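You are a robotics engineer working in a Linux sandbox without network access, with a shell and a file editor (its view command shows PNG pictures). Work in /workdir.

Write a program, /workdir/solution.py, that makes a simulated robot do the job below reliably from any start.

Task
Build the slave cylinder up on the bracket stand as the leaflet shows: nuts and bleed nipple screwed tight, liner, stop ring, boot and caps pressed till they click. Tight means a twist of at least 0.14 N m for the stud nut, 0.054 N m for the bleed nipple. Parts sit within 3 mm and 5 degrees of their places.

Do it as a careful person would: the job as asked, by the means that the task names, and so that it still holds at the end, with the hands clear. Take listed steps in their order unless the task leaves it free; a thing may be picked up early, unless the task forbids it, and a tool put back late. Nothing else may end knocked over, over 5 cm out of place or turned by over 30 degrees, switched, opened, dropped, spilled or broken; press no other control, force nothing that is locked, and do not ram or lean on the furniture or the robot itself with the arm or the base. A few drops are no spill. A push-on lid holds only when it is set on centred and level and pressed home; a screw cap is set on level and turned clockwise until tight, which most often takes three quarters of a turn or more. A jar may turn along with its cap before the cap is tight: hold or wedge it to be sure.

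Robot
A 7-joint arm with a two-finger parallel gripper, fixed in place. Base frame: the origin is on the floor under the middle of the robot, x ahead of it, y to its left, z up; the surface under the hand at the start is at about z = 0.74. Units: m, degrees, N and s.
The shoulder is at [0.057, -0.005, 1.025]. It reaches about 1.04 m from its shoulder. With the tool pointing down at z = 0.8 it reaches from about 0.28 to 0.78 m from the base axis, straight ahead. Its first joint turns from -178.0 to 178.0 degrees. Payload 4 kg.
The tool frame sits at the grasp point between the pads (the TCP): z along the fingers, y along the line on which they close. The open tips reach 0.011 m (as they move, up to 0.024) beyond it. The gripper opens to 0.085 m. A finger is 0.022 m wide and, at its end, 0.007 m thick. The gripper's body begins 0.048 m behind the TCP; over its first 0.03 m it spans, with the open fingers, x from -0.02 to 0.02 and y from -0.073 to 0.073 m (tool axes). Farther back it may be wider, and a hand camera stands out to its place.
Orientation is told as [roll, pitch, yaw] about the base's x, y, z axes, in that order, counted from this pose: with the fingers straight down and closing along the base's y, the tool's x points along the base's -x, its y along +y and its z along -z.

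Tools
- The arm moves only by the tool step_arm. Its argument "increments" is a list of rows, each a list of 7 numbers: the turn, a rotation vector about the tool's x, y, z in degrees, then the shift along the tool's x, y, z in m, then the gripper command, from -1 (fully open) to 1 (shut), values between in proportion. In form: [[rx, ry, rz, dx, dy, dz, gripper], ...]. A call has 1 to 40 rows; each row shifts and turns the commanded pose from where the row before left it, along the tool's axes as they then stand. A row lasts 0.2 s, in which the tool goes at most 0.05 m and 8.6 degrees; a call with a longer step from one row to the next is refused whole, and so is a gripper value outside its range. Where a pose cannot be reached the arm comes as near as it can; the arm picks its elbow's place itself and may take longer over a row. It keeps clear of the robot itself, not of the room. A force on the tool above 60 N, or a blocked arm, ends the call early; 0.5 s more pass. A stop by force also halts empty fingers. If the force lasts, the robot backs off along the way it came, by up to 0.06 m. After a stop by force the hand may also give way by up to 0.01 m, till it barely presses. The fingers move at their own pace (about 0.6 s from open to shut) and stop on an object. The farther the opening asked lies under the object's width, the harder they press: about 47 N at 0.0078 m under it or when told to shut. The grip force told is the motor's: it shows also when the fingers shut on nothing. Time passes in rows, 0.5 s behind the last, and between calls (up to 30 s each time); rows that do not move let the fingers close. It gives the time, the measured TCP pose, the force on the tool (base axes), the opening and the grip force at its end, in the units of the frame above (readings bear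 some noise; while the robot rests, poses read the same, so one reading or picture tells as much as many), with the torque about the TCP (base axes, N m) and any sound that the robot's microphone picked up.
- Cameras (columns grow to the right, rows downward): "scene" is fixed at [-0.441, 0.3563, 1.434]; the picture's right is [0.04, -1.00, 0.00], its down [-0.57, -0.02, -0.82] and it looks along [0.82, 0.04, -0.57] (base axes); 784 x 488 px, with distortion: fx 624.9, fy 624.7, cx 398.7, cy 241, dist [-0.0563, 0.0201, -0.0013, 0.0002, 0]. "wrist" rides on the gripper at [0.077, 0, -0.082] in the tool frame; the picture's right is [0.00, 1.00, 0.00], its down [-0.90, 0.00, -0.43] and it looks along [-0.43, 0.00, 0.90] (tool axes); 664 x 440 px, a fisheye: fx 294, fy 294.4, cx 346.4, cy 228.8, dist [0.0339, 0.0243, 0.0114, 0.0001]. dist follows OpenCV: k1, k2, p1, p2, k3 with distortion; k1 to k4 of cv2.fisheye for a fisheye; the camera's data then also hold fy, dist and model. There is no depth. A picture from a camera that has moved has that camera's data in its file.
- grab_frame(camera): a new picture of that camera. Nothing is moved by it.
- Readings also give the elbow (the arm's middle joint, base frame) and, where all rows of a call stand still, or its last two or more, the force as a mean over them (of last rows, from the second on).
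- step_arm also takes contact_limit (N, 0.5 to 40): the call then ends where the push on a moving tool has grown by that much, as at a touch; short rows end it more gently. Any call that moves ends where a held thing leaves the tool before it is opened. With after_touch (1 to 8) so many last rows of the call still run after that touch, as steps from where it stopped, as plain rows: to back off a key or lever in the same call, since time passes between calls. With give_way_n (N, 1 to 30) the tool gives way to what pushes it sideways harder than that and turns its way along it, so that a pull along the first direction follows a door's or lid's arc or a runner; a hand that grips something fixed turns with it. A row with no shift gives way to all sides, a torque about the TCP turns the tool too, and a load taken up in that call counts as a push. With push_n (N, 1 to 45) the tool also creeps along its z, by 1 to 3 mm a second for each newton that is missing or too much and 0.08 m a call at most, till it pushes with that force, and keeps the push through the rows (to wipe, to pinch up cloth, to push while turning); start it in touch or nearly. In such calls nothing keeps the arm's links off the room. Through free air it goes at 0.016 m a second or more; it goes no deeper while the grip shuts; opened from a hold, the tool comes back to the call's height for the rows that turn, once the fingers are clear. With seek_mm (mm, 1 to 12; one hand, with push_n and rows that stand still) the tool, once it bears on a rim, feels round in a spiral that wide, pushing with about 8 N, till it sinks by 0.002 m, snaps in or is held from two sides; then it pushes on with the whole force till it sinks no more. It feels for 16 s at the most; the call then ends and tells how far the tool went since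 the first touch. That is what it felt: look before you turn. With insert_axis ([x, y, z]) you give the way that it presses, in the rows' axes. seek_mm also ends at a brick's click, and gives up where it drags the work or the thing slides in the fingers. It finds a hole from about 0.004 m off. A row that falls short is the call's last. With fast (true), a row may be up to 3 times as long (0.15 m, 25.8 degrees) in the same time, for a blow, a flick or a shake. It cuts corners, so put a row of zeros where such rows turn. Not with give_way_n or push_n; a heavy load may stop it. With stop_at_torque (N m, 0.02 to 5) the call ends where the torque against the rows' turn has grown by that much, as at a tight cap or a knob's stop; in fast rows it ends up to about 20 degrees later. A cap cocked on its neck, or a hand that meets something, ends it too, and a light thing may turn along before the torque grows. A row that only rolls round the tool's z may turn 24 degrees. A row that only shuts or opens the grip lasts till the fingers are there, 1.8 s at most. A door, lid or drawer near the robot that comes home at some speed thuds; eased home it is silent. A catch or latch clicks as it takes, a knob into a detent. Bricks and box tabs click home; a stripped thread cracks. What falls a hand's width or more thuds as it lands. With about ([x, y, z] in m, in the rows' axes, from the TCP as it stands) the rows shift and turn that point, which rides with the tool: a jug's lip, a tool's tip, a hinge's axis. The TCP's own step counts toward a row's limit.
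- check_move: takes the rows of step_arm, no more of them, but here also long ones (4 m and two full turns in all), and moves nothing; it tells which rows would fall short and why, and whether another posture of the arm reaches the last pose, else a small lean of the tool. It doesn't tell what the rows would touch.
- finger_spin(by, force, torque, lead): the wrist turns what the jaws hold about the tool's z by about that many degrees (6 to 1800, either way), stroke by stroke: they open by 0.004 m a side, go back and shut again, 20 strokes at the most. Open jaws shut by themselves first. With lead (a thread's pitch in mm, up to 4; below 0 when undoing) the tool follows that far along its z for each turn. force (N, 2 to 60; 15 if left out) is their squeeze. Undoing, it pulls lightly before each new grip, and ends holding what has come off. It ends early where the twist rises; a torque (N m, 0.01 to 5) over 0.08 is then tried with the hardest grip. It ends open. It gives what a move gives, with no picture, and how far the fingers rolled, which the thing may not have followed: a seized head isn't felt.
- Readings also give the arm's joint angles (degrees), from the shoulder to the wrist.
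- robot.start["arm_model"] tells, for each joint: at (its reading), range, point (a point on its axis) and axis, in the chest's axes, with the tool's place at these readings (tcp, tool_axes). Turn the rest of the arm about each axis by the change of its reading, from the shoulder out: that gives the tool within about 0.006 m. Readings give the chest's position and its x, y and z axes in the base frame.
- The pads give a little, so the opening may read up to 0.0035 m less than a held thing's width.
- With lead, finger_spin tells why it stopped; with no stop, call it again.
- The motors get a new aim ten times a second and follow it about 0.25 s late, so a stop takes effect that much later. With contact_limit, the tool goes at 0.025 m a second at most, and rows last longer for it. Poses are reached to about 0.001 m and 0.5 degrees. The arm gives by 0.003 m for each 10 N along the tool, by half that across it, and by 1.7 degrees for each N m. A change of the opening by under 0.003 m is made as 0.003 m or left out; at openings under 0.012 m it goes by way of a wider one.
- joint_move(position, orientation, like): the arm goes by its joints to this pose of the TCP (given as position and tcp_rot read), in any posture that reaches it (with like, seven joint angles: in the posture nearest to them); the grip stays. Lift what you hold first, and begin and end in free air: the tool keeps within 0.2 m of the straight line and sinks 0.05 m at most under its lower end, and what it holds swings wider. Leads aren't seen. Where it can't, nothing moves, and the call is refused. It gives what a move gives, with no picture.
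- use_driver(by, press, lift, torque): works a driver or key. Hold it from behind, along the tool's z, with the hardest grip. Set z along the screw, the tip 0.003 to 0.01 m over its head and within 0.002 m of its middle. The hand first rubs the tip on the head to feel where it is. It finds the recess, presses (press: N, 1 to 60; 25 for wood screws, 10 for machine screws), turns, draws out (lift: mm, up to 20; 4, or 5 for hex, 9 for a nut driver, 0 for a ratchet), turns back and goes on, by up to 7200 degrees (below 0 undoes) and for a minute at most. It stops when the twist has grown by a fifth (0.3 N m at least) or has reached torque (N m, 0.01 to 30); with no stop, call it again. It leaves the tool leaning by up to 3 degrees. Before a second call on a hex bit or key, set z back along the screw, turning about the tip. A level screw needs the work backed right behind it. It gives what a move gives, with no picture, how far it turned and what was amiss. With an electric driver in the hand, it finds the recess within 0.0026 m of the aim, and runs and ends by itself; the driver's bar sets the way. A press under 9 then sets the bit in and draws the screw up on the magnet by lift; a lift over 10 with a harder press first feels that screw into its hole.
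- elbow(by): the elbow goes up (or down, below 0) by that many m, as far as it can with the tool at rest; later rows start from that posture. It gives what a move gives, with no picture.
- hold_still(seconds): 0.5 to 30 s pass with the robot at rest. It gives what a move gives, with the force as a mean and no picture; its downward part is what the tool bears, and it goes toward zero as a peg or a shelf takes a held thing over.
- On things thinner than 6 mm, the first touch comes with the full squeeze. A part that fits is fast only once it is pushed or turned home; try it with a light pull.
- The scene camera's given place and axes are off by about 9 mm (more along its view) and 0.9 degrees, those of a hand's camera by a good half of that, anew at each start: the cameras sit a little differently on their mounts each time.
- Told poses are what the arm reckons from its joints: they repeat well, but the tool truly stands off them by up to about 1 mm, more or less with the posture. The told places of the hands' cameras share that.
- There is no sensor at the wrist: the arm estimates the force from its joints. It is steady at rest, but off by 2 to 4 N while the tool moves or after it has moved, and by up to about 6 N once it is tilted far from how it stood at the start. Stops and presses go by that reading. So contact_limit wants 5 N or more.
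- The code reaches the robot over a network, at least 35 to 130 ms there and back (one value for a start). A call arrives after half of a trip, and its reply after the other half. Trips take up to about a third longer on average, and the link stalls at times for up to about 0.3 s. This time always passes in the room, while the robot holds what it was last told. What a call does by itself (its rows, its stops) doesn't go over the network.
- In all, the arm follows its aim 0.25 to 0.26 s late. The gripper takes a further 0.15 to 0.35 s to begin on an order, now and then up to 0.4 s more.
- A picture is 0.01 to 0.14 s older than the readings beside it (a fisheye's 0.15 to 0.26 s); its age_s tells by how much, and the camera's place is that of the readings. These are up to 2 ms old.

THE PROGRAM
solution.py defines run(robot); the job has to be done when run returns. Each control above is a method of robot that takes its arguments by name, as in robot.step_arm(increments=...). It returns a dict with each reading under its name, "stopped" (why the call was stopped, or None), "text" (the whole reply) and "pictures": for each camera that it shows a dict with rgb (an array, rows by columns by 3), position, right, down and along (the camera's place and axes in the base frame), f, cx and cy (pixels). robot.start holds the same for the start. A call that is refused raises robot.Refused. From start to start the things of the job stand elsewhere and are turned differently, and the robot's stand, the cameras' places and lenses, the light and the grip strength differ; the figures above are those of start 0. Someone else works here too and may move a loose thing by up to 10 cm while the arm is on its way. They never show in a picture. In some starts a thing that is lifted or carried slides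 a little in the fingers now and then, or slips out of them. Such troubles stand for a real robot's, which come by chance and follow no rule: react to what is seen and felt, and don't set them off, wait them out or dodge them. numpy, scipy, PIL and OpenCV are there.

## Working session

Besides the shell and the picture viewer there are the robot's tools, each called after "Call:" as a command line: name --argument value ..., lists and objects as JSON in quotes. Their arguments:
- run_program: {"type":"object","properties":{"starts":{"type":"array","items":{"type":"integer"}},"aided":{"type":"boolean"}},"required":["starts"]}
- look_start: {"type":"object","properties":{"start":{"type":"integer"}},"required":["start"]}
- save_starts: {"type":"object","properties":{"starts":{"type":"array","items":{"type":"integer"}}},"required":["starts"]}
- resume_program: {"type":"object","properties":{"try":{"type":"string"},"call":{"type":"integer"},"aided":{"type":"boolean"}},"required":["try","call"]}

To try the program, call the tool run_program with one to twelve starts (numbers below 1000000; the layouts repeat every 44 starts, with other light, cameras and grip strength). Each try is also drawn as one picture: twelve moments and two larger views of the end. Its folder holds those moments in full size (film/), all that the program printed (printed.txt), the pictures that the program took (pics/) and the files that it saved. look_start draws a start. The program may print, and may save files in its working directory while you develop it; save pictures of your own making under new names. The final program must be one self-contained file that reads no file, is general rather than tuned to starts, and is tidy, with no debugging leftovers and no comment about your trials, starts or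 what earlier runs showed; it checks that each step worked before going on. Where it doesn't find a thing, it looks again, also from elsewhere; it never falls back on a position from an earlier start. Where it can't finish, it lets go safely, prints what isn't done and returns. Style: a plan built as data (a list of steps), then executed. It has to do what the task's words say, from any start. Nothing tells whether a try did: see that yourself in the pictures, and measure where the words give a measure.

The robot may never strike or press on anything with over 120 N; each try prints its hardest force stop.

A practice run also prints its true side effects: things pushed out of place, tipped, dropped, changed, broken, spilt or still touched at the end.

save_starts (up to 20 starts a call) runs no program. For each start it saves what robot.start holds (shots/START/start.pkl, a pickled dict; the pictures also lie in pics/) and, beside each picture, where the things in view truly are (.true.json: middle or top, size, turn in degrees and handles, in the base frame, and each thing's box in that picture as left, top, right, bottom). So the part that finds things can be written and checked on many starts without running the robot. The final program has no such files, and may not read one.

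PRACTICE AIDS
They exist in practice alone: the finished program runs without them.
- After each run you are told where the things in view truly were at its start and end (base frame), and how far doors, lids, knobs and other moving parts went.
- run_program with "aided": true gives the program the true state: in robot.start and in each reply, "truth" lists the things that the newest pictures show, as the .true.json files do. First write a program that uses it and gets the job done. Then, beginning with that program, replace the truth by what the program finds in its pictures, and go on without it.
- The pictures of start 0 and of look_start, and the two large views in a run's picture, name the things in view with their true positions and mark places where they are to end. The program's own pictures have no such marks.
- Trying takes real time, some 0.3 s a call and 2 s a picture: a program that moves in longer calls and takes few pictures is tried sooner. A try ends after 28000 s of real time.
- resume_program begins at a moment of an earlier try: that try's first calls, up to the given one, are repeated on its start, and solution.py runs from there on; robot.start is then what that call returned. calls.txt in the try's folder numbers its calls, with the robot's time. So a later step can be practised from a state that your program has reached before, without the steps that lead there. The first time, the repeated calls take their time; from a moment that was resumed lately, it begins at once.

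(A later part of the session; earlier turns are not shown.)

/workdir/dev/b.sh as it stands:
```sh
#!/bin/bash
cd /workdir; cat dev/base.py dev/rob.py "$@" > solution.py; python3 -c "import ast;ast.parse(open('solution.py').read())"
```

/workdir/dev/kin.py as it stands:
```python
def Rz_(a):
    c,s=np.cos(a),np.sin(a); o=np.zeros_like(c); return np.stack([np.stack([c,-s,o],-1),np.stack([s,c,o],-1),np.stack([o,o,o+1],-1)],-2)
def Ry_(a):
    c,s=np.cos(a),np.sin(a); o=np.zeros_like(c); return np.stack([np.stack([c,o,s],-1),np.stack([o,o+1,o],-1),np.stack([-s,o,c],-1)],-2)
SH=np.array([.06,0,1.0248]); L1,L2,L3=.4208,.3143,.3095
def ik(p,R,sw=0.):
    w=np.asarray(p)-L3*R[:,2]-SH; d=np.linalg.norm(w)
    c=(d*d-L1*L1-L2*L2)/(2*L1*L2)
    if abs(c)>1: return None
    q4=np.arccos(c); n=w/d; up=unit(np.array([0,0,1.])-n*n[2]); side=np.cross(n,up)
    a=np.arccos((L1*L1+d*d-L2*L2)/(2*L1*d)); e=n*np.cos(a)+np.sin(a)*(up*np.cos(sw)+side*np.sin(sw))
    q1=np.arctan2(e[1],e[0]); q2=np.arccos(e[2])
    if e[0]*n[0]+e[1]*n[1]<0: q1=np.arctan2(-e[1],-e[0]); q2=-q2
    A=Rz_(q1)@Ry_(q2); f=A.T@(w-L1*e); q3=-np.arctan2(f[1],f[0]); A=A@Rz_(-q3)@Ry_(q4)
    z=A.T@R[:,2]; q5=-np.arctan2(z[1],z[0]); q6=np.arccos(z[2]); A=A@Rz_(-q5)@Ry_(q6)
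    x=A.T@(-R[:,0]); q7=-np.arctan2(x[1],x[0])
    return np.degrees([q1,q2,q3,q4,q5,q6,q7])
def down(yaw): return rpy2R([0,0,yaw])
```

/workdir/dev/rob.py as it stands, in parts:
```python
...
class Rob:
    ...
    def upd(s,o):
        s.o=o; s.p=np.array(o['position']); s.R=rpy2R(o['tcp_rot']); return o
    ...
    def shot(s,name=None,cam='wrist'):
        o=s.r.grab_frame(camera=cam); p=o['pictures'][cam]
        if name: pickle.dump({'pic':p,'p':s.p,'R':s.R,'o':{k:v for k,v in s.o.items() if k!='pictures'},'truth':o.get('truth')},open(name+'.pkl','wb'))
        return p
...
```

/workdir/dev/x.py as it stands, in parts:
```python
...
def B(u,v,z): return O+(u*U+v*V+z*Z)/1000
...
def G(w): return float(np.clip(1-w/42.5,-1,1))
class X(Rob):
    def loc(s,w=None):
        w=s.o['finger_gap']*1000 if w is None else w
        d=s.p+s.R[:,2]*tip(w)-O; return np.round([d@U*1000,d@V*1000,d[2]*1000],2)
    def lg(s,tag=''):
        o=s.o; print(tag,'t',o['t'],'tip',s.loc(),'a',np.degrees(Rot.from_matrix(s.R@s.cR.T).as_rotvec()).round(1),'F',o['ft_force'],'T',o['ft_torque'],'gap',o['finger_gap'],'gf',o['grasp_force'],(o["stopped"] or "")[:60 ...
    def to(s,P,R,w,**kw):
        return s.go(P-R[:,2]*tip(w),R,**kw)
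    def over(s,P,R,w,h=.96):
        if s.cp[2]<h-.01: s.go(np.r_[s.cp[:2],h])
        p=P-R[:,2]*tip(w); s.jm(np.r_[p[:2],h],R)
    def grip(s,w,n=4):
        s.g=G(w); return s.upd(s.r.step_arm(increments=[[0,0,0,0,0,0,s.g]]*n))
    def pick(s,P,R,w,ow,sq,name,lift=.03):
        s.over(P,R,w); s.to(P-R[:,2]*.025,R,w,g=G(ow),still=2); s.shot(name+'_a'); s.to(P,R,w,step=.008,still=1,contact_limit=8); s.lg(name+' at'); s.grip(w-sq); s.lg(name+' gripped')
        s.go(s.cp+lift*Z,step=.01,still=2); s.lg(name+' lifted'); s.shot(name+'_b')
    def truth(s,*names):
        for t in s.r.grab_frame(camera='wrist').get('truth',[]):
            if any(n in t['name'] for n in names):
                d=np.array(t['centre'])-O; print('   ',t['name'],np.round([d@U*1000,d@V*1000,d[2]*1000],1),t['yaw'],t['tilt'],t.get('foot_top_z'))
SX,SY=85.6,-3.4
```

View /workdir/pics/t.png

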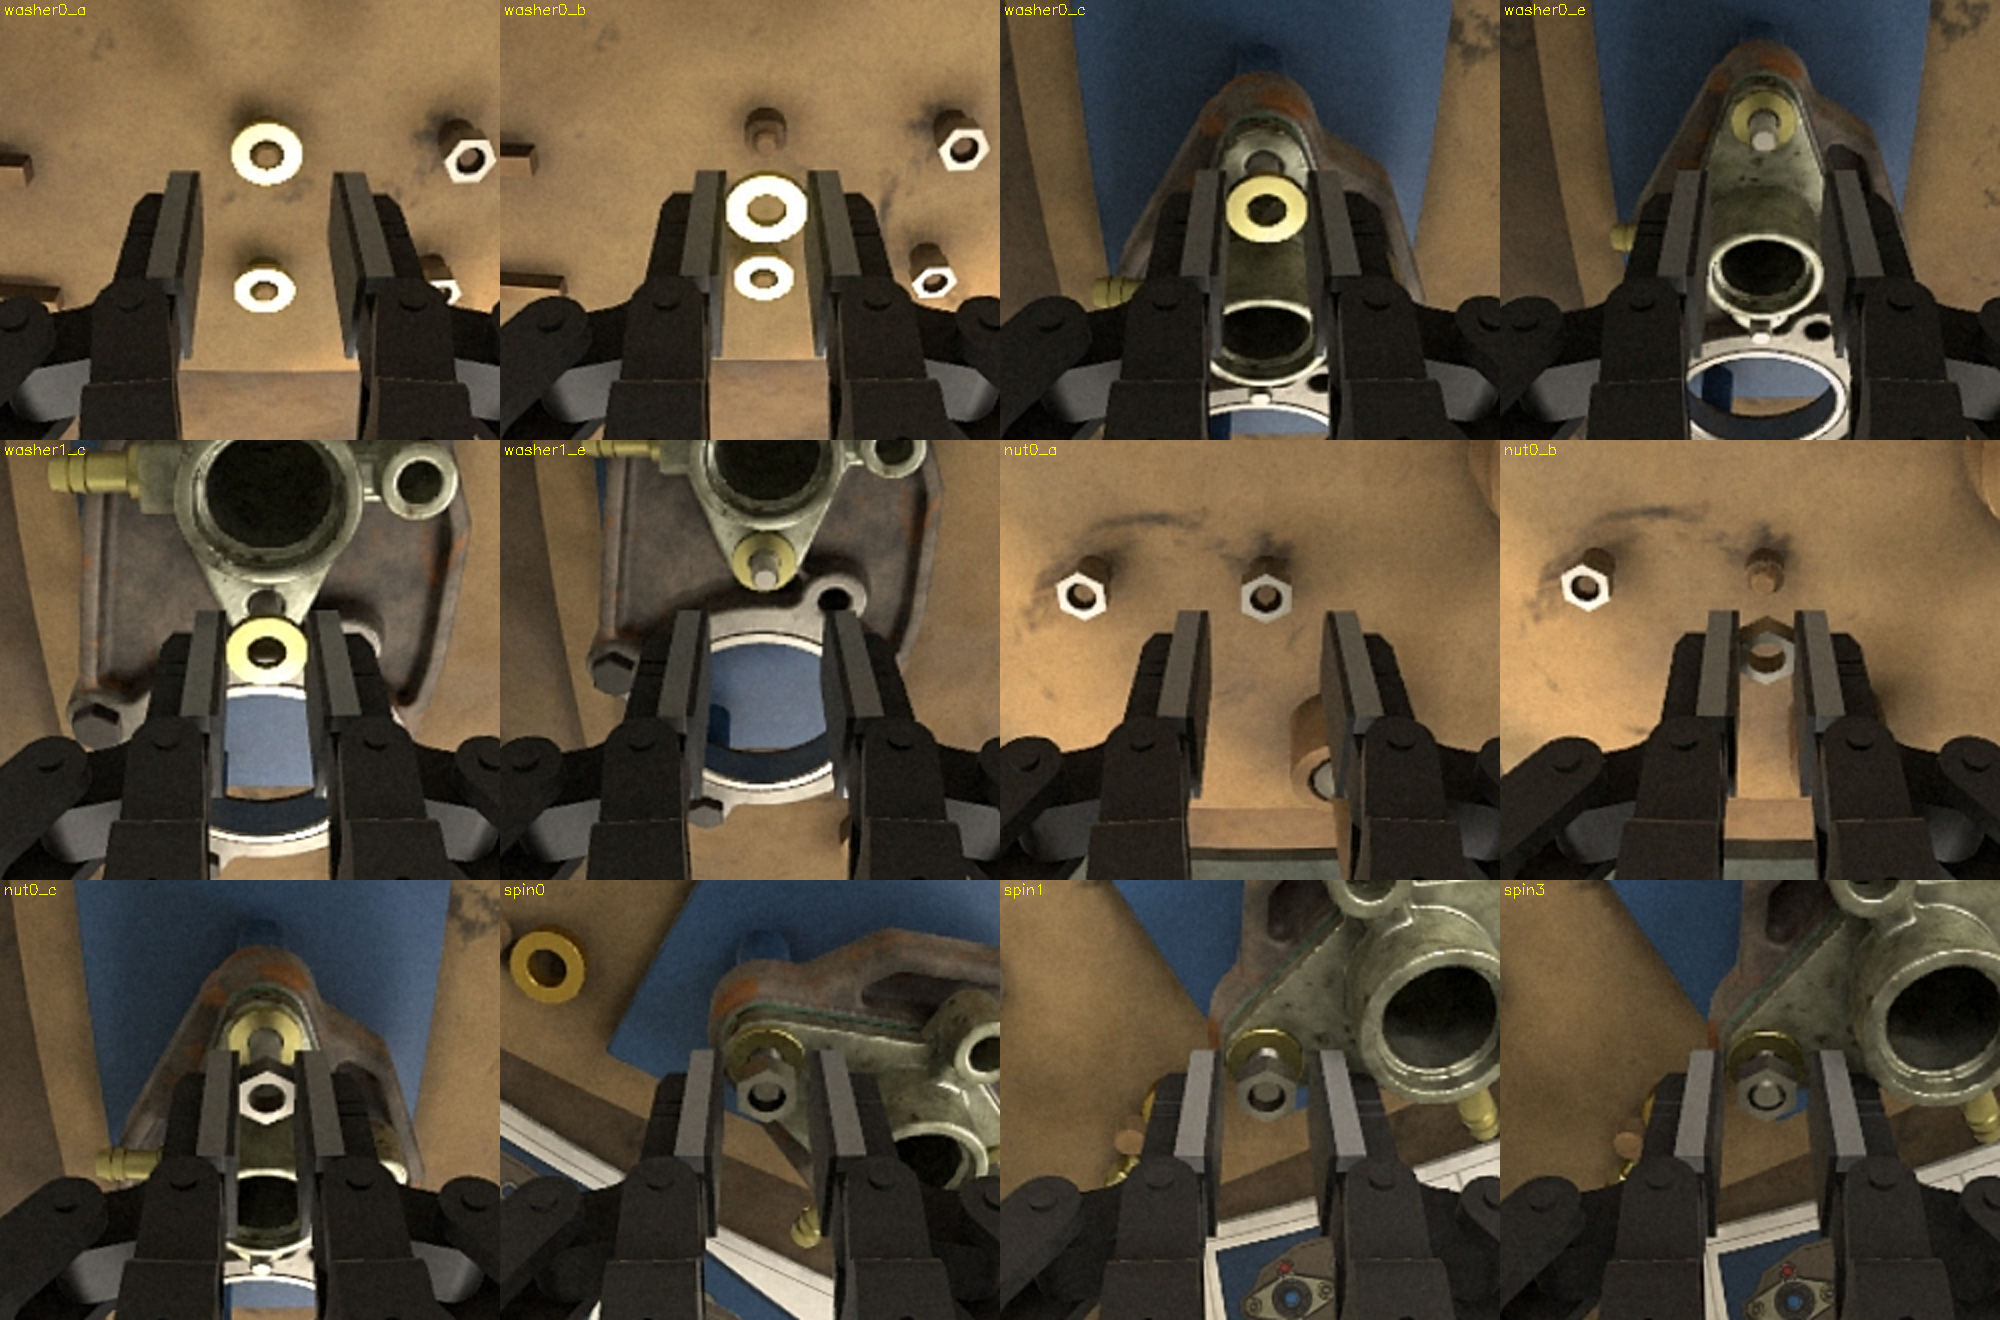

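```bash
cd /workdir/dev; tail -2 ../runs/012_start3/calls.txt; cat > e8.py <<'E'
def run(robot):
    r=X(robot); r.g=G(20); np.set_printoptions(suppress=True)
    du=42; z=84.2
    r.go(r.cp+.03*Z); r.over(B(SX+du,SY,0),down(165),13,h=.9); r.to(B(SX+du,SY,z),down(165),13,step=.01,still=1); r.lg('at')
    def stroke(back=True):
        gc,go=G(9),G(20)
        return [[0,0,0,0,0,0,gc]]+[[0,0,20,0,0,.00125/18,gc]]*3+([[0,0,0,0,0,0,go]]+[[0,0,-20,0,0,0,go]]*3 if back else [])
    for k in range(3):
        r.upd(robot.step_arm(increments=stroke()*5)); r.lg('5 strokes'); r.truth('nut')
    for k in range(9):
        r.upd(robot.step_arm(increments=[[0,0,0,0,0,0,G(9)]]*2)); r.lg('closed')
        for j in range(3):
            r.upd(robot.step_arm(increments=[[0,0,20,0,0,.00125/18,G(9)]]+[[0,0,0,0,0,0,G(9)]]*2)); r.lg('  turned')
            if r.o['finger_gap']>.0138: break
        r.truth('nut')
        if r.o['finger_gap']>.0138: break
        r.upd(robot.step_arm(increments=[[0,0,0,0,0,0,G(20)]]+[[0,0,-20,0,0,0,G(20)]]*3))
    r.shot('tight')
E
./b.sh dev/kin.py dev/x.py dev/e8.py
```

```text
128 257.4 s grab_frame
129 257.5 s grab_frame
```

Call:
resume_program --try "012_start3" --call 129 --aided true

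```text
start 3: the program ran to its end; ended at 315 s after 13 calls; force stops 0; side effects: slave nut1 is still touched; picture: runs/013_start3/film.png
truly, at the start (base frame, m): flange gasket middle [0.199, 0.628, 0.761], turned -45.0 degrees; cylinder barrel middle [0.205, 0.464, 0.793], turned -45.0 degrees; thick washer middle [0.12, 0.566, 0.761], turned -45.0 degrees; thick washer middle [0.156, 0.53, 0.761], turned -45.0 degrees; return spring middle [0.709, 0.184, 0.769], turned 13.0 degrees; cup seal middle [0.517, 0.025, 0.757], turned -139.0 degrees; cylinder piston middle [0.522, 0.189, 0.765], turned -55.0 degrees; clutch rod middle [0.672, 0.17, 0.789], turned -45.0 degrees; steel liner middle [0.279, 0.541, 0.76], turned -45.0 degrees; stud nut middle [0.081, 0.527, 0.763], turned -45.0 degrees; stud nut middle [0.117, 0.491, 0.763], turned -45.0 degrees; brass stop ring middle [0.556, 0.282, 0.756], turned 135.0 degrees; bleed nipple middle [0.601, 0.265, 0.758], turned -110.0 degrees; red dust cap middle [0.546, -0.073, 0.746], turned -91.0 degrees; rubber boot middle [0.668, 0.072, 0.77], turned -166.0 degrees; blue rod tip middle [0.636, 0.154, 0.76], turned -76.0 degrees
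truly, at the end (base frame, m): flange gasket middle [0.448, 0.325, 0.821], turned -45.0 degrees; cylinder barrel middle [0.45, 0.327, 0.81], turned -45.0 degrees; thick washer middle [0.477, 0.296, 0.83], turned -45.0 degrees; return spring middle [0.708, 0.184, 0.769], turned 13.0 degrees; cup seal middle [0.517, 0.025, 0.757], turned -139.0 degrees; cylinder piston middle [0.522, 0.189, 0.765], turned -55.0 degrees; clutch rod middle [0.672, 0.17, 0.789], turned -45.0 degrees; steel liner middle [0.369, 0.404, 0.812], turned -135.0 degrees; stud nut middle [0.081, 0.527, 0.763], turned -45.0 degrees; stud nut middle [0.477, 0.296, 0.835], turned -90.0 degrees; brass stop ring middle [0.556, 0.282, 0.756], turned 135.0 degrees; bleed nipple middle [0.601, 0.265, 0.758], turned -110.0 degrees; red dust cap middle [0.546, -0.073, 0.746], turned -91.0 degrees; rubber boot middle [0.667, 0.072, 0.77], turned -166.0 degrees; blue rod tip middle [0.636, 0.154, 0.76], turned -76.0 degrees; bracket stand middle [0.408, 0.366, 0.797], turned -45.0 degrees
at t 266.9 tip [127.14  -3.47  84.2 ] a [-0.1  0.3 -0.3] F [0.3, 0.4, 1.6] T [0.0, -0.16, 0.13] gap 0.02 gf 0.1  
5 strokes t 281.2 tip [127.37  -2.84  83.7 ] a [-0.1 -0.2  0.2] F [-0.4, -0.2, 0.5] T [-0.04, -0.06, -0.08] gap 0.02 gf 0.1  
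    stud nut [-315.4 -120.1   10.7] -45.0 0 [0.76, 0.766]
    stud nut [128.   -3.4  85.6] 167.0 0 [0.834, 0.841]
5 strokes t 296.5 tip [127.42  -2.45  81.6 ] a [-0.1 -0.2  0.3] F [-0.6, 0.4, -0.5] T [0.14, -0.15, 0.04] gap 0.02 gf 0.0  
    stud nut [-315.4 -120.1   10.7] -45.0 0 [0.76, 0.766]
    stud nut [128.   -3.4  84.6] -133.0 0 [0.833, 0.84]
5 strokes t 312.1 tip [128.04  -3.    79.99] a [-0.1 -0.1  0.3] F [0.4, 0.3, 0.7] T [0.11, 0.14, -0.1] gap 0.0197 gf 0.1  
    stud nut [-315.4 -120.1   10.7] -45.0 0 [0.76, 0.766]
    stud nut [128.   -3.4  83.6] -70.0 0 [0.832, 0.839]
closed t 313.7 tip [127.75  -3.62  80.17] a [-0.2  0.1  0.1] F [0.8, -0.4, 1.1] T [0.12, 0.28, -0.14] gap 0.0148 gf 26.4  
  turned t 314.9 tip [127.69  -3.49  80.07] a [  0.1   0.2 -20. ] F [1.0, 0.4, 0.8] T [0.07, 0.02, 0.03] gap 0.0148 gf 26.5  
    stud nut [-315.4 -120.1   10.7] -45.0 0 [0.76, 0.766]
    stud nut [128.   -3.4  82.6] -90.0 0 [0.832, 0.839]
```

```bash
cd /workdir; cut -c1-200 runs/013_start3/printed.txt | grep -v '\-315'; tail -2 runs/013_start3/calls.txt
```

```text
at t 266.9 tip [127.14  -3.47  84.2 ] a [-0.1  0.3 -0.3] F [0.3, 0.4, 1.6] T [0.0, -0.16, 0.13] gap 0.02 gf 0.1  
5 strokes t 281.2 tip [127.37  -2.84  83.7 ] a [-0.1 -0.2  0.2] F [-0.4, -0.2, 0.5] T [-0.04, -0.06, -0.08] gap 0.02 gf 0.1  
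    stud nut [128.   -3.4  85.6] 167.0 0 [0.834, 0.841]
5 strokes t 296.5 tip [127.42  -2.45  81.6 ] a [-0.1 -0.2  0.3] F [-0.6, 0.4, -0.5] T [0.14, -0.15, 0.04] gap 0.02 gf 0.0  
    stud nut [128.   -3.4  84.6] -133.0 0 [0.833, 0.84]
5 strokes t 312.1 tip [128.04  -3.    79.99] a [-0.1 -0.1  0.3] F [0.4, 0.3, 0.7] T [0.11, 0.14, -0.1] gap 0.0197 gf 0.1  
    stud nut [128.   -3.4  83.6] -70.0 0 [0.832, 0.839]
closed t 313.7 tip [127.75  -3.62  80.17] a [-0.2  0.1  0.1] F [0.8, -0.4, 1.1] T [0.12, 0.28, -0.14] gap 0.0148 gf 26.4  
  turned t 314.9 tip [127.69  -3.49  80.07] a [  0.1   0.2 -20. ] F [1.0, 0.4, 0.8] T [0.07, 0.02, 0.03] gap 0.0148 gf 26.5  
    stud nut [128.   -3.4  82.6] -90.0 0 [0.832, 0.839]
141 315.1 s grab_frame
142 315.2 s grab_frame
```

```bash
cd /workdir/dev; cat > e8.py <<'E'
def run(robot):
    r=X(robot); r.g=G(20); np.set_printoptions(suppress=True)
    r.grip(20); r.go(r.cp+.0005*Z,down(180))
    for k in range(9):
        r.upd(robot.step_arm(increments=[[0,0,0,0,0,0,G(9)]]*2)); r.lg('closed')
        for j in range(6):
            r.upd(robot.step_arm(increments=[[0,0,10,0,0,0,G(9)]]+[[0,0,0,0,0,0,G(9)]]*2)); r.lg('  turned')
            if r.o['finger_gap']>.0138: break
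        r.truth('nut')
        if r.o['finger_gap']>.0138: break
        r.upd(robot.step_arm(increments=[[0,0,0,0,0,0,G(20)]]+[[0,0,-20,0,0,0,G(20)]]*3))
    r.shot('tight')
E
./b.sh dev/kin.py dev/x.py dev/e8.py
```

```text
(no output)
```

Call:
resume_program --try "013_start3" --call 142 --aided true

```text
start 3: the program ran to its end; ended at 396 s after 65 calls; force stops 0; side effects: slave nut1 is still touched; picture: runs/014_start3/film.png
truly, at the start (base frame, m): flange gasket middle [0.199, 0.628, 0.761], turned -45.0 degrees; cylinder barrel middle [0.205, 0.464, 0.793], turned -45.0 degrees; thick washer middle [0.12, 0.566, 0.761], turned -45.0 degrees; thick washer middle [0.156, 0.53, 0.761], turned -45.0 degrees; return spring middle [0.709, 0.184, 0.769], turned 13.0 degrees; cup seal middle [0.517, 0.025, 0.757], turned -139.0 degrees; cylinder piston middle [0.522, 0.189, 0.765], turned -55.0 degrees; clutch rod middle [0.672, 0.17, 0.789], turned -45.0 degrees; steel liner middle [0.279, 0.541, 0.76], turned -45.0 degrees; stud nut middle [0.081, 0.527, 0.763], turned -45.0 degrees; stud nut middle [0.117, 0.491, 0.763], turned -45.0 degrees; brass stop ring middle [0.556, 0.282, 0.756], turned 135.0 degrees; bleed nipple middle [0.601, 0.265, 0.758], turned -110.0 degrees; red dust cap middle [0.546, -0.073, 0.746], turned -91.0 degrees; rubber boot middle [0.668, 0.072, 0.77], turned -166.0 degrees; blue rod tip middle [0.636, 0.154, 0.76], turned -76.0 degrees
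truly, at the end (base frame, m): flange gasket middle [0.448, 0.325, 0.821], turned -45.0 degrees; cylinder barrel middle [0.45, 0.327, 0.81], turned -45.0 degrees; thick washer middle [0.42, 0.353, 0.83], turned -46.0 degrees; thick washer middle [0.477, 0.296, 0.83], turned -46.0 degrees; return spring middle [0.708, 0.184, 0.769], turned 13.0 degrees; cup seal middle [0.517, 0.025, 0.757], turned -139.0 degrees; cylinder piston middle [0.522, 0.189, 0.765], turned -55.0 degrees; clutch rod middle [0.672, 0.17, 0.789], turned -45.0 degrees; steel liner middle [0.369, 0.404, 0.812], turned -135.0 degrees; stud nut middle [0.081, 0.527, 0.763], turned -45.0 degrees; stud nut middle [0.477, 0.296, 0.834], turned -138.0 degrees; brass stop ring middle [0.556, 0.282, 0.756], turned 135.0 degrees; bleed nipple middle [0.601, 0.265, 0.758], turned -110.0 degrees; rubber boot middle [0.667, 0.072, 0.77], turned -166.0 degrees; blue rod tip middle [0.636, 0.154, 0.76], turned -76.0 degrees; bracket stand middle [0.408, 0.366, 0.797], turned -45.0 degrees
gf 21.9  
  turned t 370.4 tip [127.46  -3.65  80.25] a [  0.1  -0.1 -40.2] F [0.1, 1.4, -0.6] T [-0.14, 0.05, -0.17] gap 0.0128 gf 21.8  
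  turned t 371.6 tip [127.5   -3.54  80.25] a [  0.2  -0.1 -50.1] F [0.1, 0.2, 0.2] T [0.25, 0.09, -0.13] gap 0.0128 gf 22.1  
  turned t 372.9 tip [127.3   -3.04  79.85] a [  0.2  -0.1 -60.1] F [2.2, 1.6, 1.6] T [-0.01, 0.29, 0.0] gap 0.0128 gf 21.7  
    stud nut [-315.4 -120.1   10.7] -45.0 0 [0.76, 0.766]
    stud nut [128.   -3.4  81.6] -30.0 0 [0.831, 0.838]
closed t 377.1 tip [127.34  -3.83  79.95] a [-0.1 -0.1 -0. ] F [-0.1, 0.6, 0.5] T [0.03, -0.05, -0.14] gap 0.0128 gf 22.6  
  turned t 378.4 tip [127.27  -3.77  79.85] a [-0.1 -0.1 -9.9] F [-0.2, 2.1, 0.0] T [-0.31, -0.03, -0.02] gap 0.0128 gf 22.2  
  turned t 379.6 tip [127.23  -3.66  79.85] a [ -0.1   0.  -20. ] F [1.3, 0.2, 0.6] T [0.17, 0.24, -0.08] gap 0.0128 gf 22.4  
  turned t 380.8 tip [127.14  -3.55  79.75] a [  0.    0.  -29.8] F [0.3, 0.2, 0.4] T [0.1, -0.03, -0.14] gap 0.0128 gf 22.4  
  turned t 382.0 tip [127.14  -3.41  79.75] a [  0.    0.  -39.7] F [1.3, 0.4, 1.0] T [0.08, 0.08, -0.11] gap 0.0128 gf 22.6  
  turned t 383.3 tip [127.14  -3.41  79.75] a [  0.    0.  -49.9] F [-0.5, 0.0, 0.5] T [0.14, -0.13, -0.04] gap 0.0128 gf 22.2  
  turned t 384.5 tip [127.14  -3.27  79.65] a [  0.   0. -60.] F [0.7, 2.5, 2.2] T [-0.32, 0.05, 0.08] gap 0.0128 gf 21.8  
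    stud nut [-315.4 -120.1   10.7] -45.0 0 [0.76, 0.766]
    stud nut [128.   -3.4  81.6] -90.0 0 [0.831, 0.837]
closed t 388.8 tip [127.21  -3.9   80.15] a [0.  0.  0.2] F [1.4, 1.0, 0.8] T [0.03, 0.13, 0.08] gap 0.0128 gf 21.9  
  turned t 390.0 tip [127.1   -3.86  80.15] a [ 0.   0.1 -9.9] F [0.9, 0.3, 0.3] T [0.13, 0.08, -0.01] gap 0.0128 gf 22.5  
  turned t 391.2 tip [127.11  -3.64  80.05] a [ -0.1  -0.3 -20.2] F [0.5, 2.4, 1.0] T [-0.18, 0.01, 0.06] gap 0.0128 gf 22.4  
  turned t 392.4 tip [127.01  -3.6   80.05] a [ -0.1  -0.2 -29.9] F [0.2, 0.7, 0.3] T [-0.06, -0.01, -0.05] gap 0.0128 gf 22.2  
  turned t 393.6 tip [126.94  -3.5   80.05] a [  0.   -0.2 -40. ] F [1.1, 0.7, 0.9] T [0.17, 0.15, -0.03] gap 0.0133 gf 22.4  
  turned t 394.9 tip [127.09  -3.19  80.05] a [  0.1  -0.3 -49.7] F [0.5, 0.4, 1.1] T [0.09, -0.09, 0.13] gap 0.0133 gf 22.7  
  turned t 396.1 tip [126.96  -3.07  79.96] a [  0.1  -0.3 -59.7] F [2.0, 1.6, -0.1] T [-0.04, 0.18, 0.04] gap 0.0139 gf 25.9  
    stud nut [-315.4 -120.1   10.7] -45.0 0 [0.76, 0.766]
    stud nut [128.   -3.4  81.6] -138.0 0 [0.831, 0.837]
```

```bash
cd /workdir; cut -c1-200 runs/014_start3/printed.txt | grep -v '\-315'; tail -2 runs/014_start3/calls.txt
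```

```text
closed t 320.1 tip [127.26  -4.03  80.15] a [-0.3 -0.1 -0.1] F [-2.3, -1.3, 1.7] T [-0.1, 0.0, -0.1] gap 0.0128 gf 21.3  
  turned t 321.3 tip [127.07  -3.93  80.15] a [ -0.   -0.2 -10. ] F [0.8, -0.4, 1.2] T [0.15, 0.19, -0.02] gap 0.0128 gf 21.7  
  turned t 322.5 tip [127.06  -3.76  80.05] a [  0.1  -0.2 -19.9] F [0.5, 0.7, 0.8] T [0.08, 0.02, -0.06] gap 0.0128 gf 21.3  
  turned t 323.7 tip [127.    -3.7   80.05] a [  0.   -0.2 -30.1] F [0.4, 0.9, 1.2] T [-0.09, -0.06, 0.05] gap 0.0128 gf 21.4  
  turned t 324.9 tip [126.96  -3.53  80.05] a [  0.2  -0.2 -40.1] F [0.3, 1.0, -0.1] T [0.02, 0.01, -0.01] gap 0.0128 gf 21.3  
  turned t 326.2 tip [126.98  -3.4   79.95] a [  0.1  -0.2 -50.1] F [0.0, 0.6, 0.1] T [0.08, -0.07, 0.01] gap 0.0128 gf 21.9  
  turned t 327.4 tip [127.07  -3.16  79.95] a [  0.2  -0.2 -59.9] F [1.1, 0.5, 1.9] T [0.08, 0.18, -0.01] gap 0.0128 gf 21.8  
    stud nut [128.   -3.4  82.6] -150.0 0 [0.832, 0.838]
closed t 331.4 tip [127.53  -3.84  80.25] a [-0.2 -0.4  0.2] F [0.3, -1.2, 0.7] T [0.35, -0.07, -0.12] gap 0.0128 gf 21.9  
  turned t 332.6 tip [127.48  -3.87  80.25] a [-0.1 -0.3 -9.9] F [0.4, 0.6, 0.5] T [0.04, 0.05, 0.04] gap 0.0128 gf 22.3  
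  turned t 333.8 tip [127.41  -3.82  80.15] a [ -0.2  -0.3 -20.2] F [-0.1, 0.3, 1.1] T [0.0, -0.06, 0.0] gap 0.0128 gf 22.3  
  turned t 335.0 tip [127.4   -3.8   80.15] a [ -0.1  -0.3 -30. ] F [0.3, 0.1, -0.4] T [0.16, -0.07, -0.06] gap 0.0128 gf 23.0  
  turned t 336.2 tip [127.36  -3.64  80.15] a [  0.   -0.2 -39.9] F [-0.5, -0.4, 0.7] T [0.15, 0.08, -0.06] gap 0.0128 gf 22.1  
  turned t 337.5 tip [127.37  -3.66  80.05] a [  0.   -0.2 -49.9] F [0.0, 0.4, 1.6] T [0.17, -0.04, -0.1] gap 0.0128 gf 22.0  
  turned t 338.7 tip [127.44  -3.6   80.05] a [ -0.   -0.2 -59.9] F [-0.1, 0.0, 1.1] T [0.2, 0.04, -0.05] gap 0.0128 gf 22.6  
    stud nut [128.   -3.4  82.6] 150.0 0 [0.832, 0.838]
closed t 342.6 tip [127.27  -4.05  80.35] a [-0.1 -0.1  0.2] F [0.1, 0.2, 2.3] T [0.11, -0.02, 0.04] gap 0.0128 gf 22.4  
  turned t 343.9 tip [127.2   -3.98  80.35] a [-0.1 -0.1 -9.8] F [0.1, -0.9, 0.7] T [0.27, -0.06, 0.03] gap 0.0128 gf 21.9  
  turned t 345.1 tip [127.21  -3.9   80.25] a [  0.    0.  -19.9] F [0.5, 1.2, -0.3] T [0.05, 0.03, -0.05] gap 0.0128 gf 21.9  
  turned t 346.3 tip [127.13  -3.79  80.25] a [  0.1  -0.  -30.1] F [0.3, -0.7, 1.7] T [0.12, -0.08, -0.07] gap 0.0128 gf 22.6  
  turned t 347.5 tip [127.13  -3.65  80.15] a [  0.1  -0.  -40. ] F [1.2, 0.8, 1.4] T [0.08, -0.09, -0.12] gap 0.0128 gf 21.6  
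  turned t 348.7 tip [127.13  -3.62  80.15] a [  0.1  -0.4 -50. ] F [0.8, 1.1, -0.1] T [0.03, 0.25, -0.17] gap 0.0128 gf 22.2  
  turned t 350.0 tip [127.15  -3.46  80.15] a [  0.1  -0.4 -59.9] F [0.6, 0.0, 0.0] T [0.07, 0.06, -0.09] gap 0.0128 gf 22.9  
    stud nut [128.   -3.4  82.6] 90.0 0 [0.832, 0.838]
closed t 353.9 tip [127.24  -4.02  79.95] a [ 0.  -0.1  0.1] F [-0.7, 0.3, 1.5] T [0.03, -0.1, -0.17] gap 0.0128 gf 22.0  
  turned t 355.2 tip [127.15  -3.92  79.85] a [ 0.1 -0.1 -9.8] F [-0.6, 0.6, 0.2] T [0.12, -0.12, 0.02] gap 0.0128 gf 21.9  
  turned t 356.4 tip [127.16  -3.78  79.85] a [  0.1  -0.1 -20.1] F [0.3, 0.9, 0.9] T [-0.05, 0.01, -0.02] gap 0.0128 gf 21.9  
  turned t 357.6 tip [127.06  -3.72  79.75] a [  0.1  -0.  -30. ] F [0.8, 2.4, -0.3] T [-0.19, 0.05, -0.04] gap 0.0128 gf 22.1  
  turned t 358.8 tip [127.06  -3.58  79.75] a [  0.1  -0.  -39.8] F [0.3, 0.3, 0.5] T [0.06, -0.15, -0.11] gap 0.0128 gf 22.5  
  turned t 360.1 tip [127.07  -3.58  79.75] a [  0.1  -0.  -49.8] F [1.5, 1.5, 2.2] T [-0.05, 0.18, -0.01] gap 0.0128 gf 22.4  
  turned t 361.3 tip [127.22  -3.01  79.55] a [  0.1  -0.1 -59.9] F [0.3, 0.3, 2.4] T [0.08, 0.05, 0.05] gap 0.0128 gf 22.1  
    stud nut [128.   -3.4  82.6] 30.0 0 [0.831, 0.838]
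closed t 365.5 tip [127.7   -4.06  80.45] a [ 0.1 -0.1  0. ] F [1.3, 0.1, 2.1] T [0.17, 0.14, 0.03] gap 0.0128 gf 22.7  
  turned t 366.8 tip [127.58  -3.98  80.35] a [  0.2  -0.  -10. ] F [0.2, 1.0, 1.0] T [-0.02, 0.09, -0.1] gap 0.0128 gf 22.4  
  turned t 368.0 tip [127.57  -3.88  80.35] a [  0.2  -0.1 -19.9] F [0.4, 0.5, 1.0] T [0.06, -0.02, -0.1] gap 0.0128 gf 22.3  
  turned t 369.2 tip [127.47  -3.82  80.35] a [  0.2  -0.1 -29.8] F [0.6, 2.0, 0.6] T [-0.05, 0.09, -0.07] gap 0.0128 gf 21.9  
  turned t 370.4 tip [127.46  -3.65  80.25] a [  0.1  -0.1 -40.2] F [0.1, 1.4, -0.6] T [-0.14, 0.05, -0.17] gap 0.0128 gf 21.8  
  turned t 371.6 tip [127.5   -3.54  80.25] a [  0.2  -0.1 -50.1] F [0.1, 0.2, 0.2] T [0.25, 0.09, -0.13] gap 0.0128 gf 22.1  
  turned t 372.9 tip [127.3   -3.04  79.85] a [  0.2  -0.1 -60.1] F [2.2, 1.6, 1.6] T [-0.01, 0.29, 0.0] gap 0.0128 gf 21.7  
    stud nut [128.   -3.4  81.6] -30.0 0 [0.831, 0.838]
closed t 377.1 tip [127.34  -3.83  79.95] a [-0.1 -0.1 -0. ] F [-0.1, 0.6, 0.5] T [0.03, -0.05, -0.14] gap 0.0128 gf 22.6  
  turned t 378.4 tip [127.27  -3.77  79.85] a [-0.1 -0.1 -9.9] F [-0.2, 2.1, 0.0] T [-0.31, -0.03, -0.02] gap 0.0128 gf 22.2  
  turned t 379.6 tip [127.23  -3.66  79.85] a [ -0.1   0.  -20. ] F [1.3, 0.2, 0.6] T [0.17, 0.24, -0.08] gap 0.0128 gf 22.4  
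  turned t 380.8 tip [127.14  -3.55  79.75] a [  0.    0.  -29.8] F [0.3, 0.2, 0.4] T [0.1, -0.03, -0.14] gap 0.0128 gf 22.4  
  turned t 382.0 tip [127.14  -3.41  79.75] a [  0.    0.  -39.7] F [1.3, 0.4, 1.0] T [0.08, 0.08, -0.11] gap 0.0128 gf 22.6  
  turned t 383.3 tip [127.14  -3.41  79.75] a [  0.    0.  -49.9] F [-0.5, 0.0, 0.5] T [0.14, -0.13, -0.04] gap 0.0128 gf 22.2  
  turned t 384.5 tip [127.14  -3.27  79.65] a [  0.   0. -60.] F [0.7, 2.5, 2.2] T [-0.32, 0.05, 0.08] gap 0.0128 gf 21.8  
    stud nut [128.   -3.4  81.6] -90.0 0 [0.831, 0.837]
closed t 388.8 tip [127.21  -3.9   80.15] a [0.  0.  0.2] F [1.4, 1.0, 0.8] T [0.03, 0.13, 0.08] gap 0.0128 gf 21.9  
  turned t 390.0 tip [127.1   -3.86  80.15] a [ 0.   0.1 -9.9] F [0.9, 0.3, 0.3] T [0.13, 0.08, -0.01] gap 0.0128 gf 22.5  
  turned t 391.2 tip [127.11  -3.64  80.05] a [ -0.1  -0.3 -20.2] F [0.5, 2.4, 1.0] T [-0.18, 0.01, 0.06] gap 0.0128 gf 22.4  
  turned t 392.4 tip [127.01  -3.6   80.05] a [ -0.1  -0.2 -29.9] F [0.2, 0.7, 0.3] T [-0.06, -0.01, -0.05] gap 0.0128 gf 22.2  
  turned t 393.6 tip [126.94  -3.5   80.05] a [  0.   -0.2 -40. ] F [1.1, 0.7, 0.9] T [0.17, 0.15, -0.03] gap 0.0133 gf 22.4  
  turned t 394.9 tip [127.09  -3.19  80.05] a [  0.1  -0.3 -49.7] F [0.5, 0.4, 1.1] T [0.09, -0.09, 0.13] gap 0.0133 gf 22.7  
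  turned t 396.1 tip [126.96  -3.07  79.96] a [  0.1  -0.3 -59.7] F [2.0, 1.6, -0.1] T [-0.04, 0.18, 0.04] gap 0.0139 gf 25.9  
    stud nut [128.   -3.4  81.6] -138.0 0 [0.831, 0.837]
206 396.2 s grab_frame
207 396.3 s grab_frame
```

```bash
cd /workdir/dev; cat > e8.py <<'E'
def run(robot):
    r=X(robot); r.g=G(20); np.set_printoptions(suppress=True)
    r.grip(20); r.go(r.cp,down(132)); r.truth('nut')
    r.upd(robot.finger_spin(by=30,lead=1.25,torque=.2)); r.lg('spin'); print(r.o['text'][-300:]); r.truth('nut')
    r.upd(robot.finger_spin(by=30,lead=1.25,torque=.2)); r.lg('spin'); print(r.o['text'][-300:]); r.truth('nut')
    yaw=[t['yaw'] for t in robot.grab_frame(camera='wrist')['truth'] if 'nut' in t['name'] and t['centre'][2]>.8][0]
    r.cp,r.cR=r.p.copy(),r.R.copy(); r.go(r.cp,down(120+(yaw+270-120)%60))
    r.grip(0); r.lg('hard')
    for j in range(12):
        r.upd(robot.step_arm(increments=[[0,0,5,0,0,0,1]]+[[0,0,0,0,0,0,1]]*2)); r.lg('  turned'); r.truth('nut')
    r.shot('tight')
E
./b.sh dev/kin.py dev/x.py dev/e8.py
```

```text
(no output)
```

Call:
resume_program --try "014_start3" --call 207 --aided true

```text
start 3: the program ran to its end; ended at 442 s after 35 calls; force stops 0; side effects: slave nut1 is still touched; picture: runs/015_start3/film.png
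truly, at the start (base frame, m): flange gasket middle [0.199, 0.628, 0.761], turned -45.0 degrees; cylinder barrel middle [0.205, 0.464, 0.793], turned -45.0 degrees; thick washer middle [0.12, 0.566, 0.761], turned -45.0 degrees; thick washer middle [0.156, 0.53, 0.761], turned -45.0 degrees; return spring middle [0.709, 0.184, 0.769], turned 13.0 degrees; cup seal middle [0.517, 0.025, 0.757], turned -139.0 degrees; cylinder piston middle [0.522, 0.189, 0.765], turned -55.0 degrees; clutch rod middle [0.672, 0.17, 0.789], turned -45.0 degrees; steel liner middle [0.279, 0.541, 0.76], turned -45.0 degrees; stud nut middle [0.081, 0.527, 0.763], turned -45.0 degrees; stud nut middle [0.117, 0.491, 0.763], turned -45.0 degrees; brass stop ring middle [0.556, 0.282, 0.756], turned 135.0 degrees; bleed nipple middle [0.601, 0.265, 0.758], turned -110.0 degrees; red dust cap middle [0.546, -0.073, 0.746], turned -91.0 degrees; rubber boot middle [0.668, 0.072, 0.77], turned -166.0 degrees; blue rod tip middle [0.636, 0.154, 0.76], turned -76.0 degrees
truly, at the end (base frame, m): flange gasket middle [0.448, 0.325, 0.821], turned -45.0 degrees; cylinder barrel middle [0.451, 0.327, 0.81], turned -45.0 degrees; thick washer middle [0.42, 0.353, 0.83], turned -46.0 degrees; thick washer middle [0.477, 0.296, 0.83], turned -47.0 degrees; return spring middle [0.708, 0.184, 0.769], turned 13.0 degrees; cup seal middle [0.517, 0.025, 0.757], turned -139.0 degrees; cylinder piston middle [0.522, 0.189, 0.765], turned -55.0 degrees; clutch rod middle [0.672, 0.17, 0.789], turned -45.0 degrees; steel liner middle [0.369, 0.404, 0.812], turned -135.0 degrees; stud nut middle [0.081, 0.527, 0.763], turned -45.0 degrees; stud nut middle [0.477, 0.296, 0.834], turned -153.0 degrees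; brass stop ring middle [0.556, 0.282, 0.756], turned 135.0 degrees; bleed nipple middle [0.601, 0.265, 0.758], turned -110.0 degrees; rubber boot middle [0.667, 0.072, 0.77], turned -166.0 degrees; blue rod tip middle [0.636, 0.154, 0.76], turned -76.0 degrees; bracket stand middle [0.408, 0.365, 0.797], turned -45.0 degrees
10.7] -45.0 0 [0.76, 0.766]
    stud nut [128.   -3.4  81.6] -150.0 0 [0.831, 0.837]
  turned t 429.2 tip [127.18  -2.89  79.95] a [  0.3   0.1 -14.2] F [0.7, 0.8, 0.0] T [0.15, 0.12, 0.2] gap 0.0136 gf 45.7  
    stud nut [-315.4 -120.1   10.7] -45.0 0 [0.76, 0.766]
    stud nut [128.   -3.4  81.6] -152.0 0 [0.831, 0.837]
  turned t 430.6 tip [127.17  -2.75  79.96] a [  0.1   0.  -19.4] F [0.4, 3.5, 1.2] T [0.05, 0.02, 0.17] gap 0.0145 gf 45.7  
    stud nut [-315.4 -120.1   10.7] -45.0 0 [0.76, 0.766]
    stud nut [128.   -3.4  81.6] -153.0 0 [0.831, 0.837]
  turned t 431.9 tip [127.42  -2.87  79.96] a [  0.2   0.1 -24.4] F [1.7, -1.3, 0.1] T [0.39, 0.13, 0.14] gap 0.0145 gf 45.2  
    stud nut [-315.4 -120.1   10.7] -45.0 0 [0.76, 0.766]
    stud nut [128.   -3.4  81.6] -153.0 0 [0.831, 0.837]
  turned t 433.3 tip [127.14  -2.72  79.87] a [  0.2   0.1 -29.6] F [0.8, 0.9, 1.6] T [0.16, 0.03, 0.13] gap 0.0148 gf 46.4  
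    stud nut [-315.4 -120.1   10.7] -45.0 0 [0.76, 0.766]
    stud nut [128.   -3.4  81.6] -153.0 0 [0.831, 0.837]
  turned t 434.6 tip [127.63  -3.06  79.87] a [  0.    0.  -34.7] F [1.2, 0.9, 1.0] T [0.17, -0.03, 0.01] gap 0.0148 gf 46.0  
    stud nut [-315.4 -120.1   10.7] -45.0 0 [0.76, 0.766]
    stud nut [128.   -3.4  81.6] -153.0 0 [0.831, 0.837]
  turned t 436.0 tip [127.74  -3.08  79.87] a [ -0.    0.1 -39.7] F [1.9, 0.3, 0.5] T [0.01, 0.2, 0.09] gap 0.0148 gf 45.2  
    stud nut [-315.4 -120.1   10.7] -45.0 0 [0.76, 0.766]
    stud nut [128.   -3.4  81.6] -153.0 0 [0.831, 0.837]
  turned t 437.3 tip [127.72  -3.05  79.87] a [  0.1   0.1 -44.6] F [0.8, 0.3, 0.0] T [0.22, -0.13, 0.07] gap 0.0148 gf 45.7  
    stud nut [-315.4 -120.1   10.7] -45.0 0 [0.76, 0.766]
    stud nut [128.   -3.4  81.6] -153.0 0 [0.831, 0.837]
  turned t 438.7 tip [127.82  -3.06  79.87] a [  0.1   0.2 -50. ] F [1.6, 0.6, 0.2] T [0.08, 0.13, -0.09] gap 0.0148 gf 46.0  
    stud nut [-315.4 -120.1   10.7] -45.0 0 [0.76, 0.766]
    stud nut [128.   -3.4  81.6] -153.0 0 [0.831, 0.837]
  turned t 440.0 tip [127.76  -3.02  79.86] a [  0.1   0.  -55. ] F [0.8, 1.2, 1.2] T [-0.01, 0.17, -0.11] gap 0.0145 gf 45.8  
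    stud nut [-315.4 -120.1   10.7] -45.0 0 [0.76, 0.766]
    stud nut [128.   -3.4  81.6] -153.0 0 [0.831, 0.837]
  turned t 441.4 tip [127.71  -2.85  79.76] a [  0.2   0.1 -59.9] F [1.3, 0.1, 1.7] T [0.15, 0.18, -0.18] gap 0.0139 gf 45.8  
    stud nut [-315.4 -120.1   10.7] -45.0 0 [0.76, 0.766]
    stud nut [128.   -3.4  81.6] -153.0 0 [0.831, 0.837]
```

```bash
cd /workdir; cut -c1-300 runs/015_start3/printed.txt | grep -v '\-315' | head -24; tail -2 runs/015_start3/calls.txt
```

```text
    stud nut [128.   -3.4  81.6] -138.0 0 [0.831, 0.837]
spin t 410.6 tip [127.34  -3.36  80.1 ] a [ 0.2  0.1 -3.2] F [1.1, 0.3, 1.4] T [-0.03, 0.07, -0.11] gap 0.02 gf 0.0 the twist at the wrist rose to the torque asked for {'fingers rolled': 2.0, 'strokes': 2}
 61.6, -73.9, 87.3, 60.0, 77.0, -131.2]
elbow: [0.427, -0.0081, 1.2301]
chest position: [-0.0, 0.0, 1.0248]
chest axes: [[1.0, 0.0, 0.0], [0.0, 1.0, 0.0], [0.0, 0.0, 1.0]]
stops so far: 1, the hardest at 60 N
fingers rolled: 2.0
strokes: 2
stopped: the twist at the wrist rose to the torque asked for
    stud nut [128.   -3.4  81.6] -141.0 0 [0.831, 0.837]
spin t 422.4 tip [127.49  -3.07  80.1 ] a [ 0.2  0.  -7. ] F [0.6, 0.4, 2.4] T [-0.01, 0.0, -0.15] gap 0.02 gf 0.0 the twist at the wrist rose to the torque asked for {'fingers rolled': 2.0, 'strokes': 2}
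 60.2, -71.7, 87.4, 58.2, 75.3, -134.0]
elbow: [0.422, -0.0059, 1.2389]
chest position: [-0.0, 0.0, 1.0248]
chest axes: [[1.0, 0.0, 0.0], [0.0, 1.0, 0.0], [0.0, 0.0, 1.0]]
stops so far: 1, the hardest at 60 N
fingers rolled: 2.0
strokes: 2
stopped: the twist at the wrist rose to the torque asked for
    stud nut [128.   -3.4  81.6] -145.0 0 [0.831, 0.837]
hard t 425.3 tip [127.49  -3.07  80.05] a [ 0.2  0.  -0. ] F [0.6, 0.6, 2.3] T [-0.07, -0.01, -0.14] gap 0.0128 gf 45.5  
  turned t 426.5 tip [127.31  -3.05  80.05] a [ 0.3  0.1 -4.3] F [-0.1, 0.5, 1.4] T [0.25, -0.02, 0.11] gap 0.0133 gf 45.9  
    stud nut [128.   -3.4  81.6] -146.0 0 [0.831, 0.837]
241 441.5 s grab_frame
242 441.7 s grab_frame
```

```bash
cd /workdir/dev; cat >> x.py <<'E'
def tloc(r,name):
    for t in r.r.grab_frame(camera='wrist')['truth']:
        if name in t['name']: return np.array(t['centre'])
def uv(p): d=np.array(p)-O; return d@U*1000,d@V*1000
E
cat > e9.py <<'E'
def run(robot):
    r=X(robot); np.set_printoptions(suppress=True)
    r.grip(20); r.go(r.cp+.04*Z)
    r.pick(B(-315.1,-120.1,9),down(225),13,26,4,'nut1')
    du=-38; R=down(165)
    r.over(B(SX+du,SY,0),R,13); r.to(B(SX+du,SY,95),R,13,still=2); r.lg('above')
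    r.to(B(SX+du,SY,80),R,13,step=.002,contact_limit=5); r.lg('down'); z=r.loc()[2]
    gc,go=G(9),G(19)
    turn=[[0,0,0,0,0,0,gc]]+[[0,0,20,0,0,.00125/18,gc]]*3; back=[[0,0,0,0,0,0,go]]+[[0,0,-20,0,0,0,go]]*3
    r.upd(robot.step_arm(increments=turn))
    for k in range(20):
        r.upd(robot.step_arm(increments=(back+turn)*(5 if k<6 else 1))); r.lg('strokes')
        if r.o['finger_gap']>.0134: break
    r.truth('nut'); r.shot('nut1_t')
    r.upd(robot.step_arm(increments=back+[[0,0,0,0,0,0,1]]+[[0,0,10,0,0,0,1]]*3)); r.lg('hard'); r.truth('nut')
    r.upd(robot.step_arm(increments=back[:1])); r.g=go; r.cp,r.cR=r.p.copy(),r.R.copy(); r.go(r.cp+.05*Z,down(135))
    for name,c,w,h,gz,yaw,ins in (('spring',[.7085,.184],24,34,24,135,22),('seal',[.517,.025],25,10,5,225,4),('piston',[.522,.189],25,26,18,225,16),('ring',[.556,.282],29,9,5,225,4)):
        u,v=uv([*c,0]); R=down(yaw)
        r.pick(B(u,v,gz),R,w,w+14,3,name); R=down(225)
        r.over(B(SX,SY,0),R,w); r.to(B(SX,SY,99.6+gz+3),R,w,still=2); r.lg('above'); r.shot(name+'_c')
        r.to(B(SX,SY,100.4),R,w,step=.002,contact_limit=5); r.lg('down')
        r.grip(w+8); r.lg('open'); r.go(r.cp+.02*Z,still=2); r.shot(name+'_e'); r.truth('spring','seal','piston','ring')
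E
./b.sh dev/kin.py dev/x.py dev/e9.py
```

```text
(no output)
```

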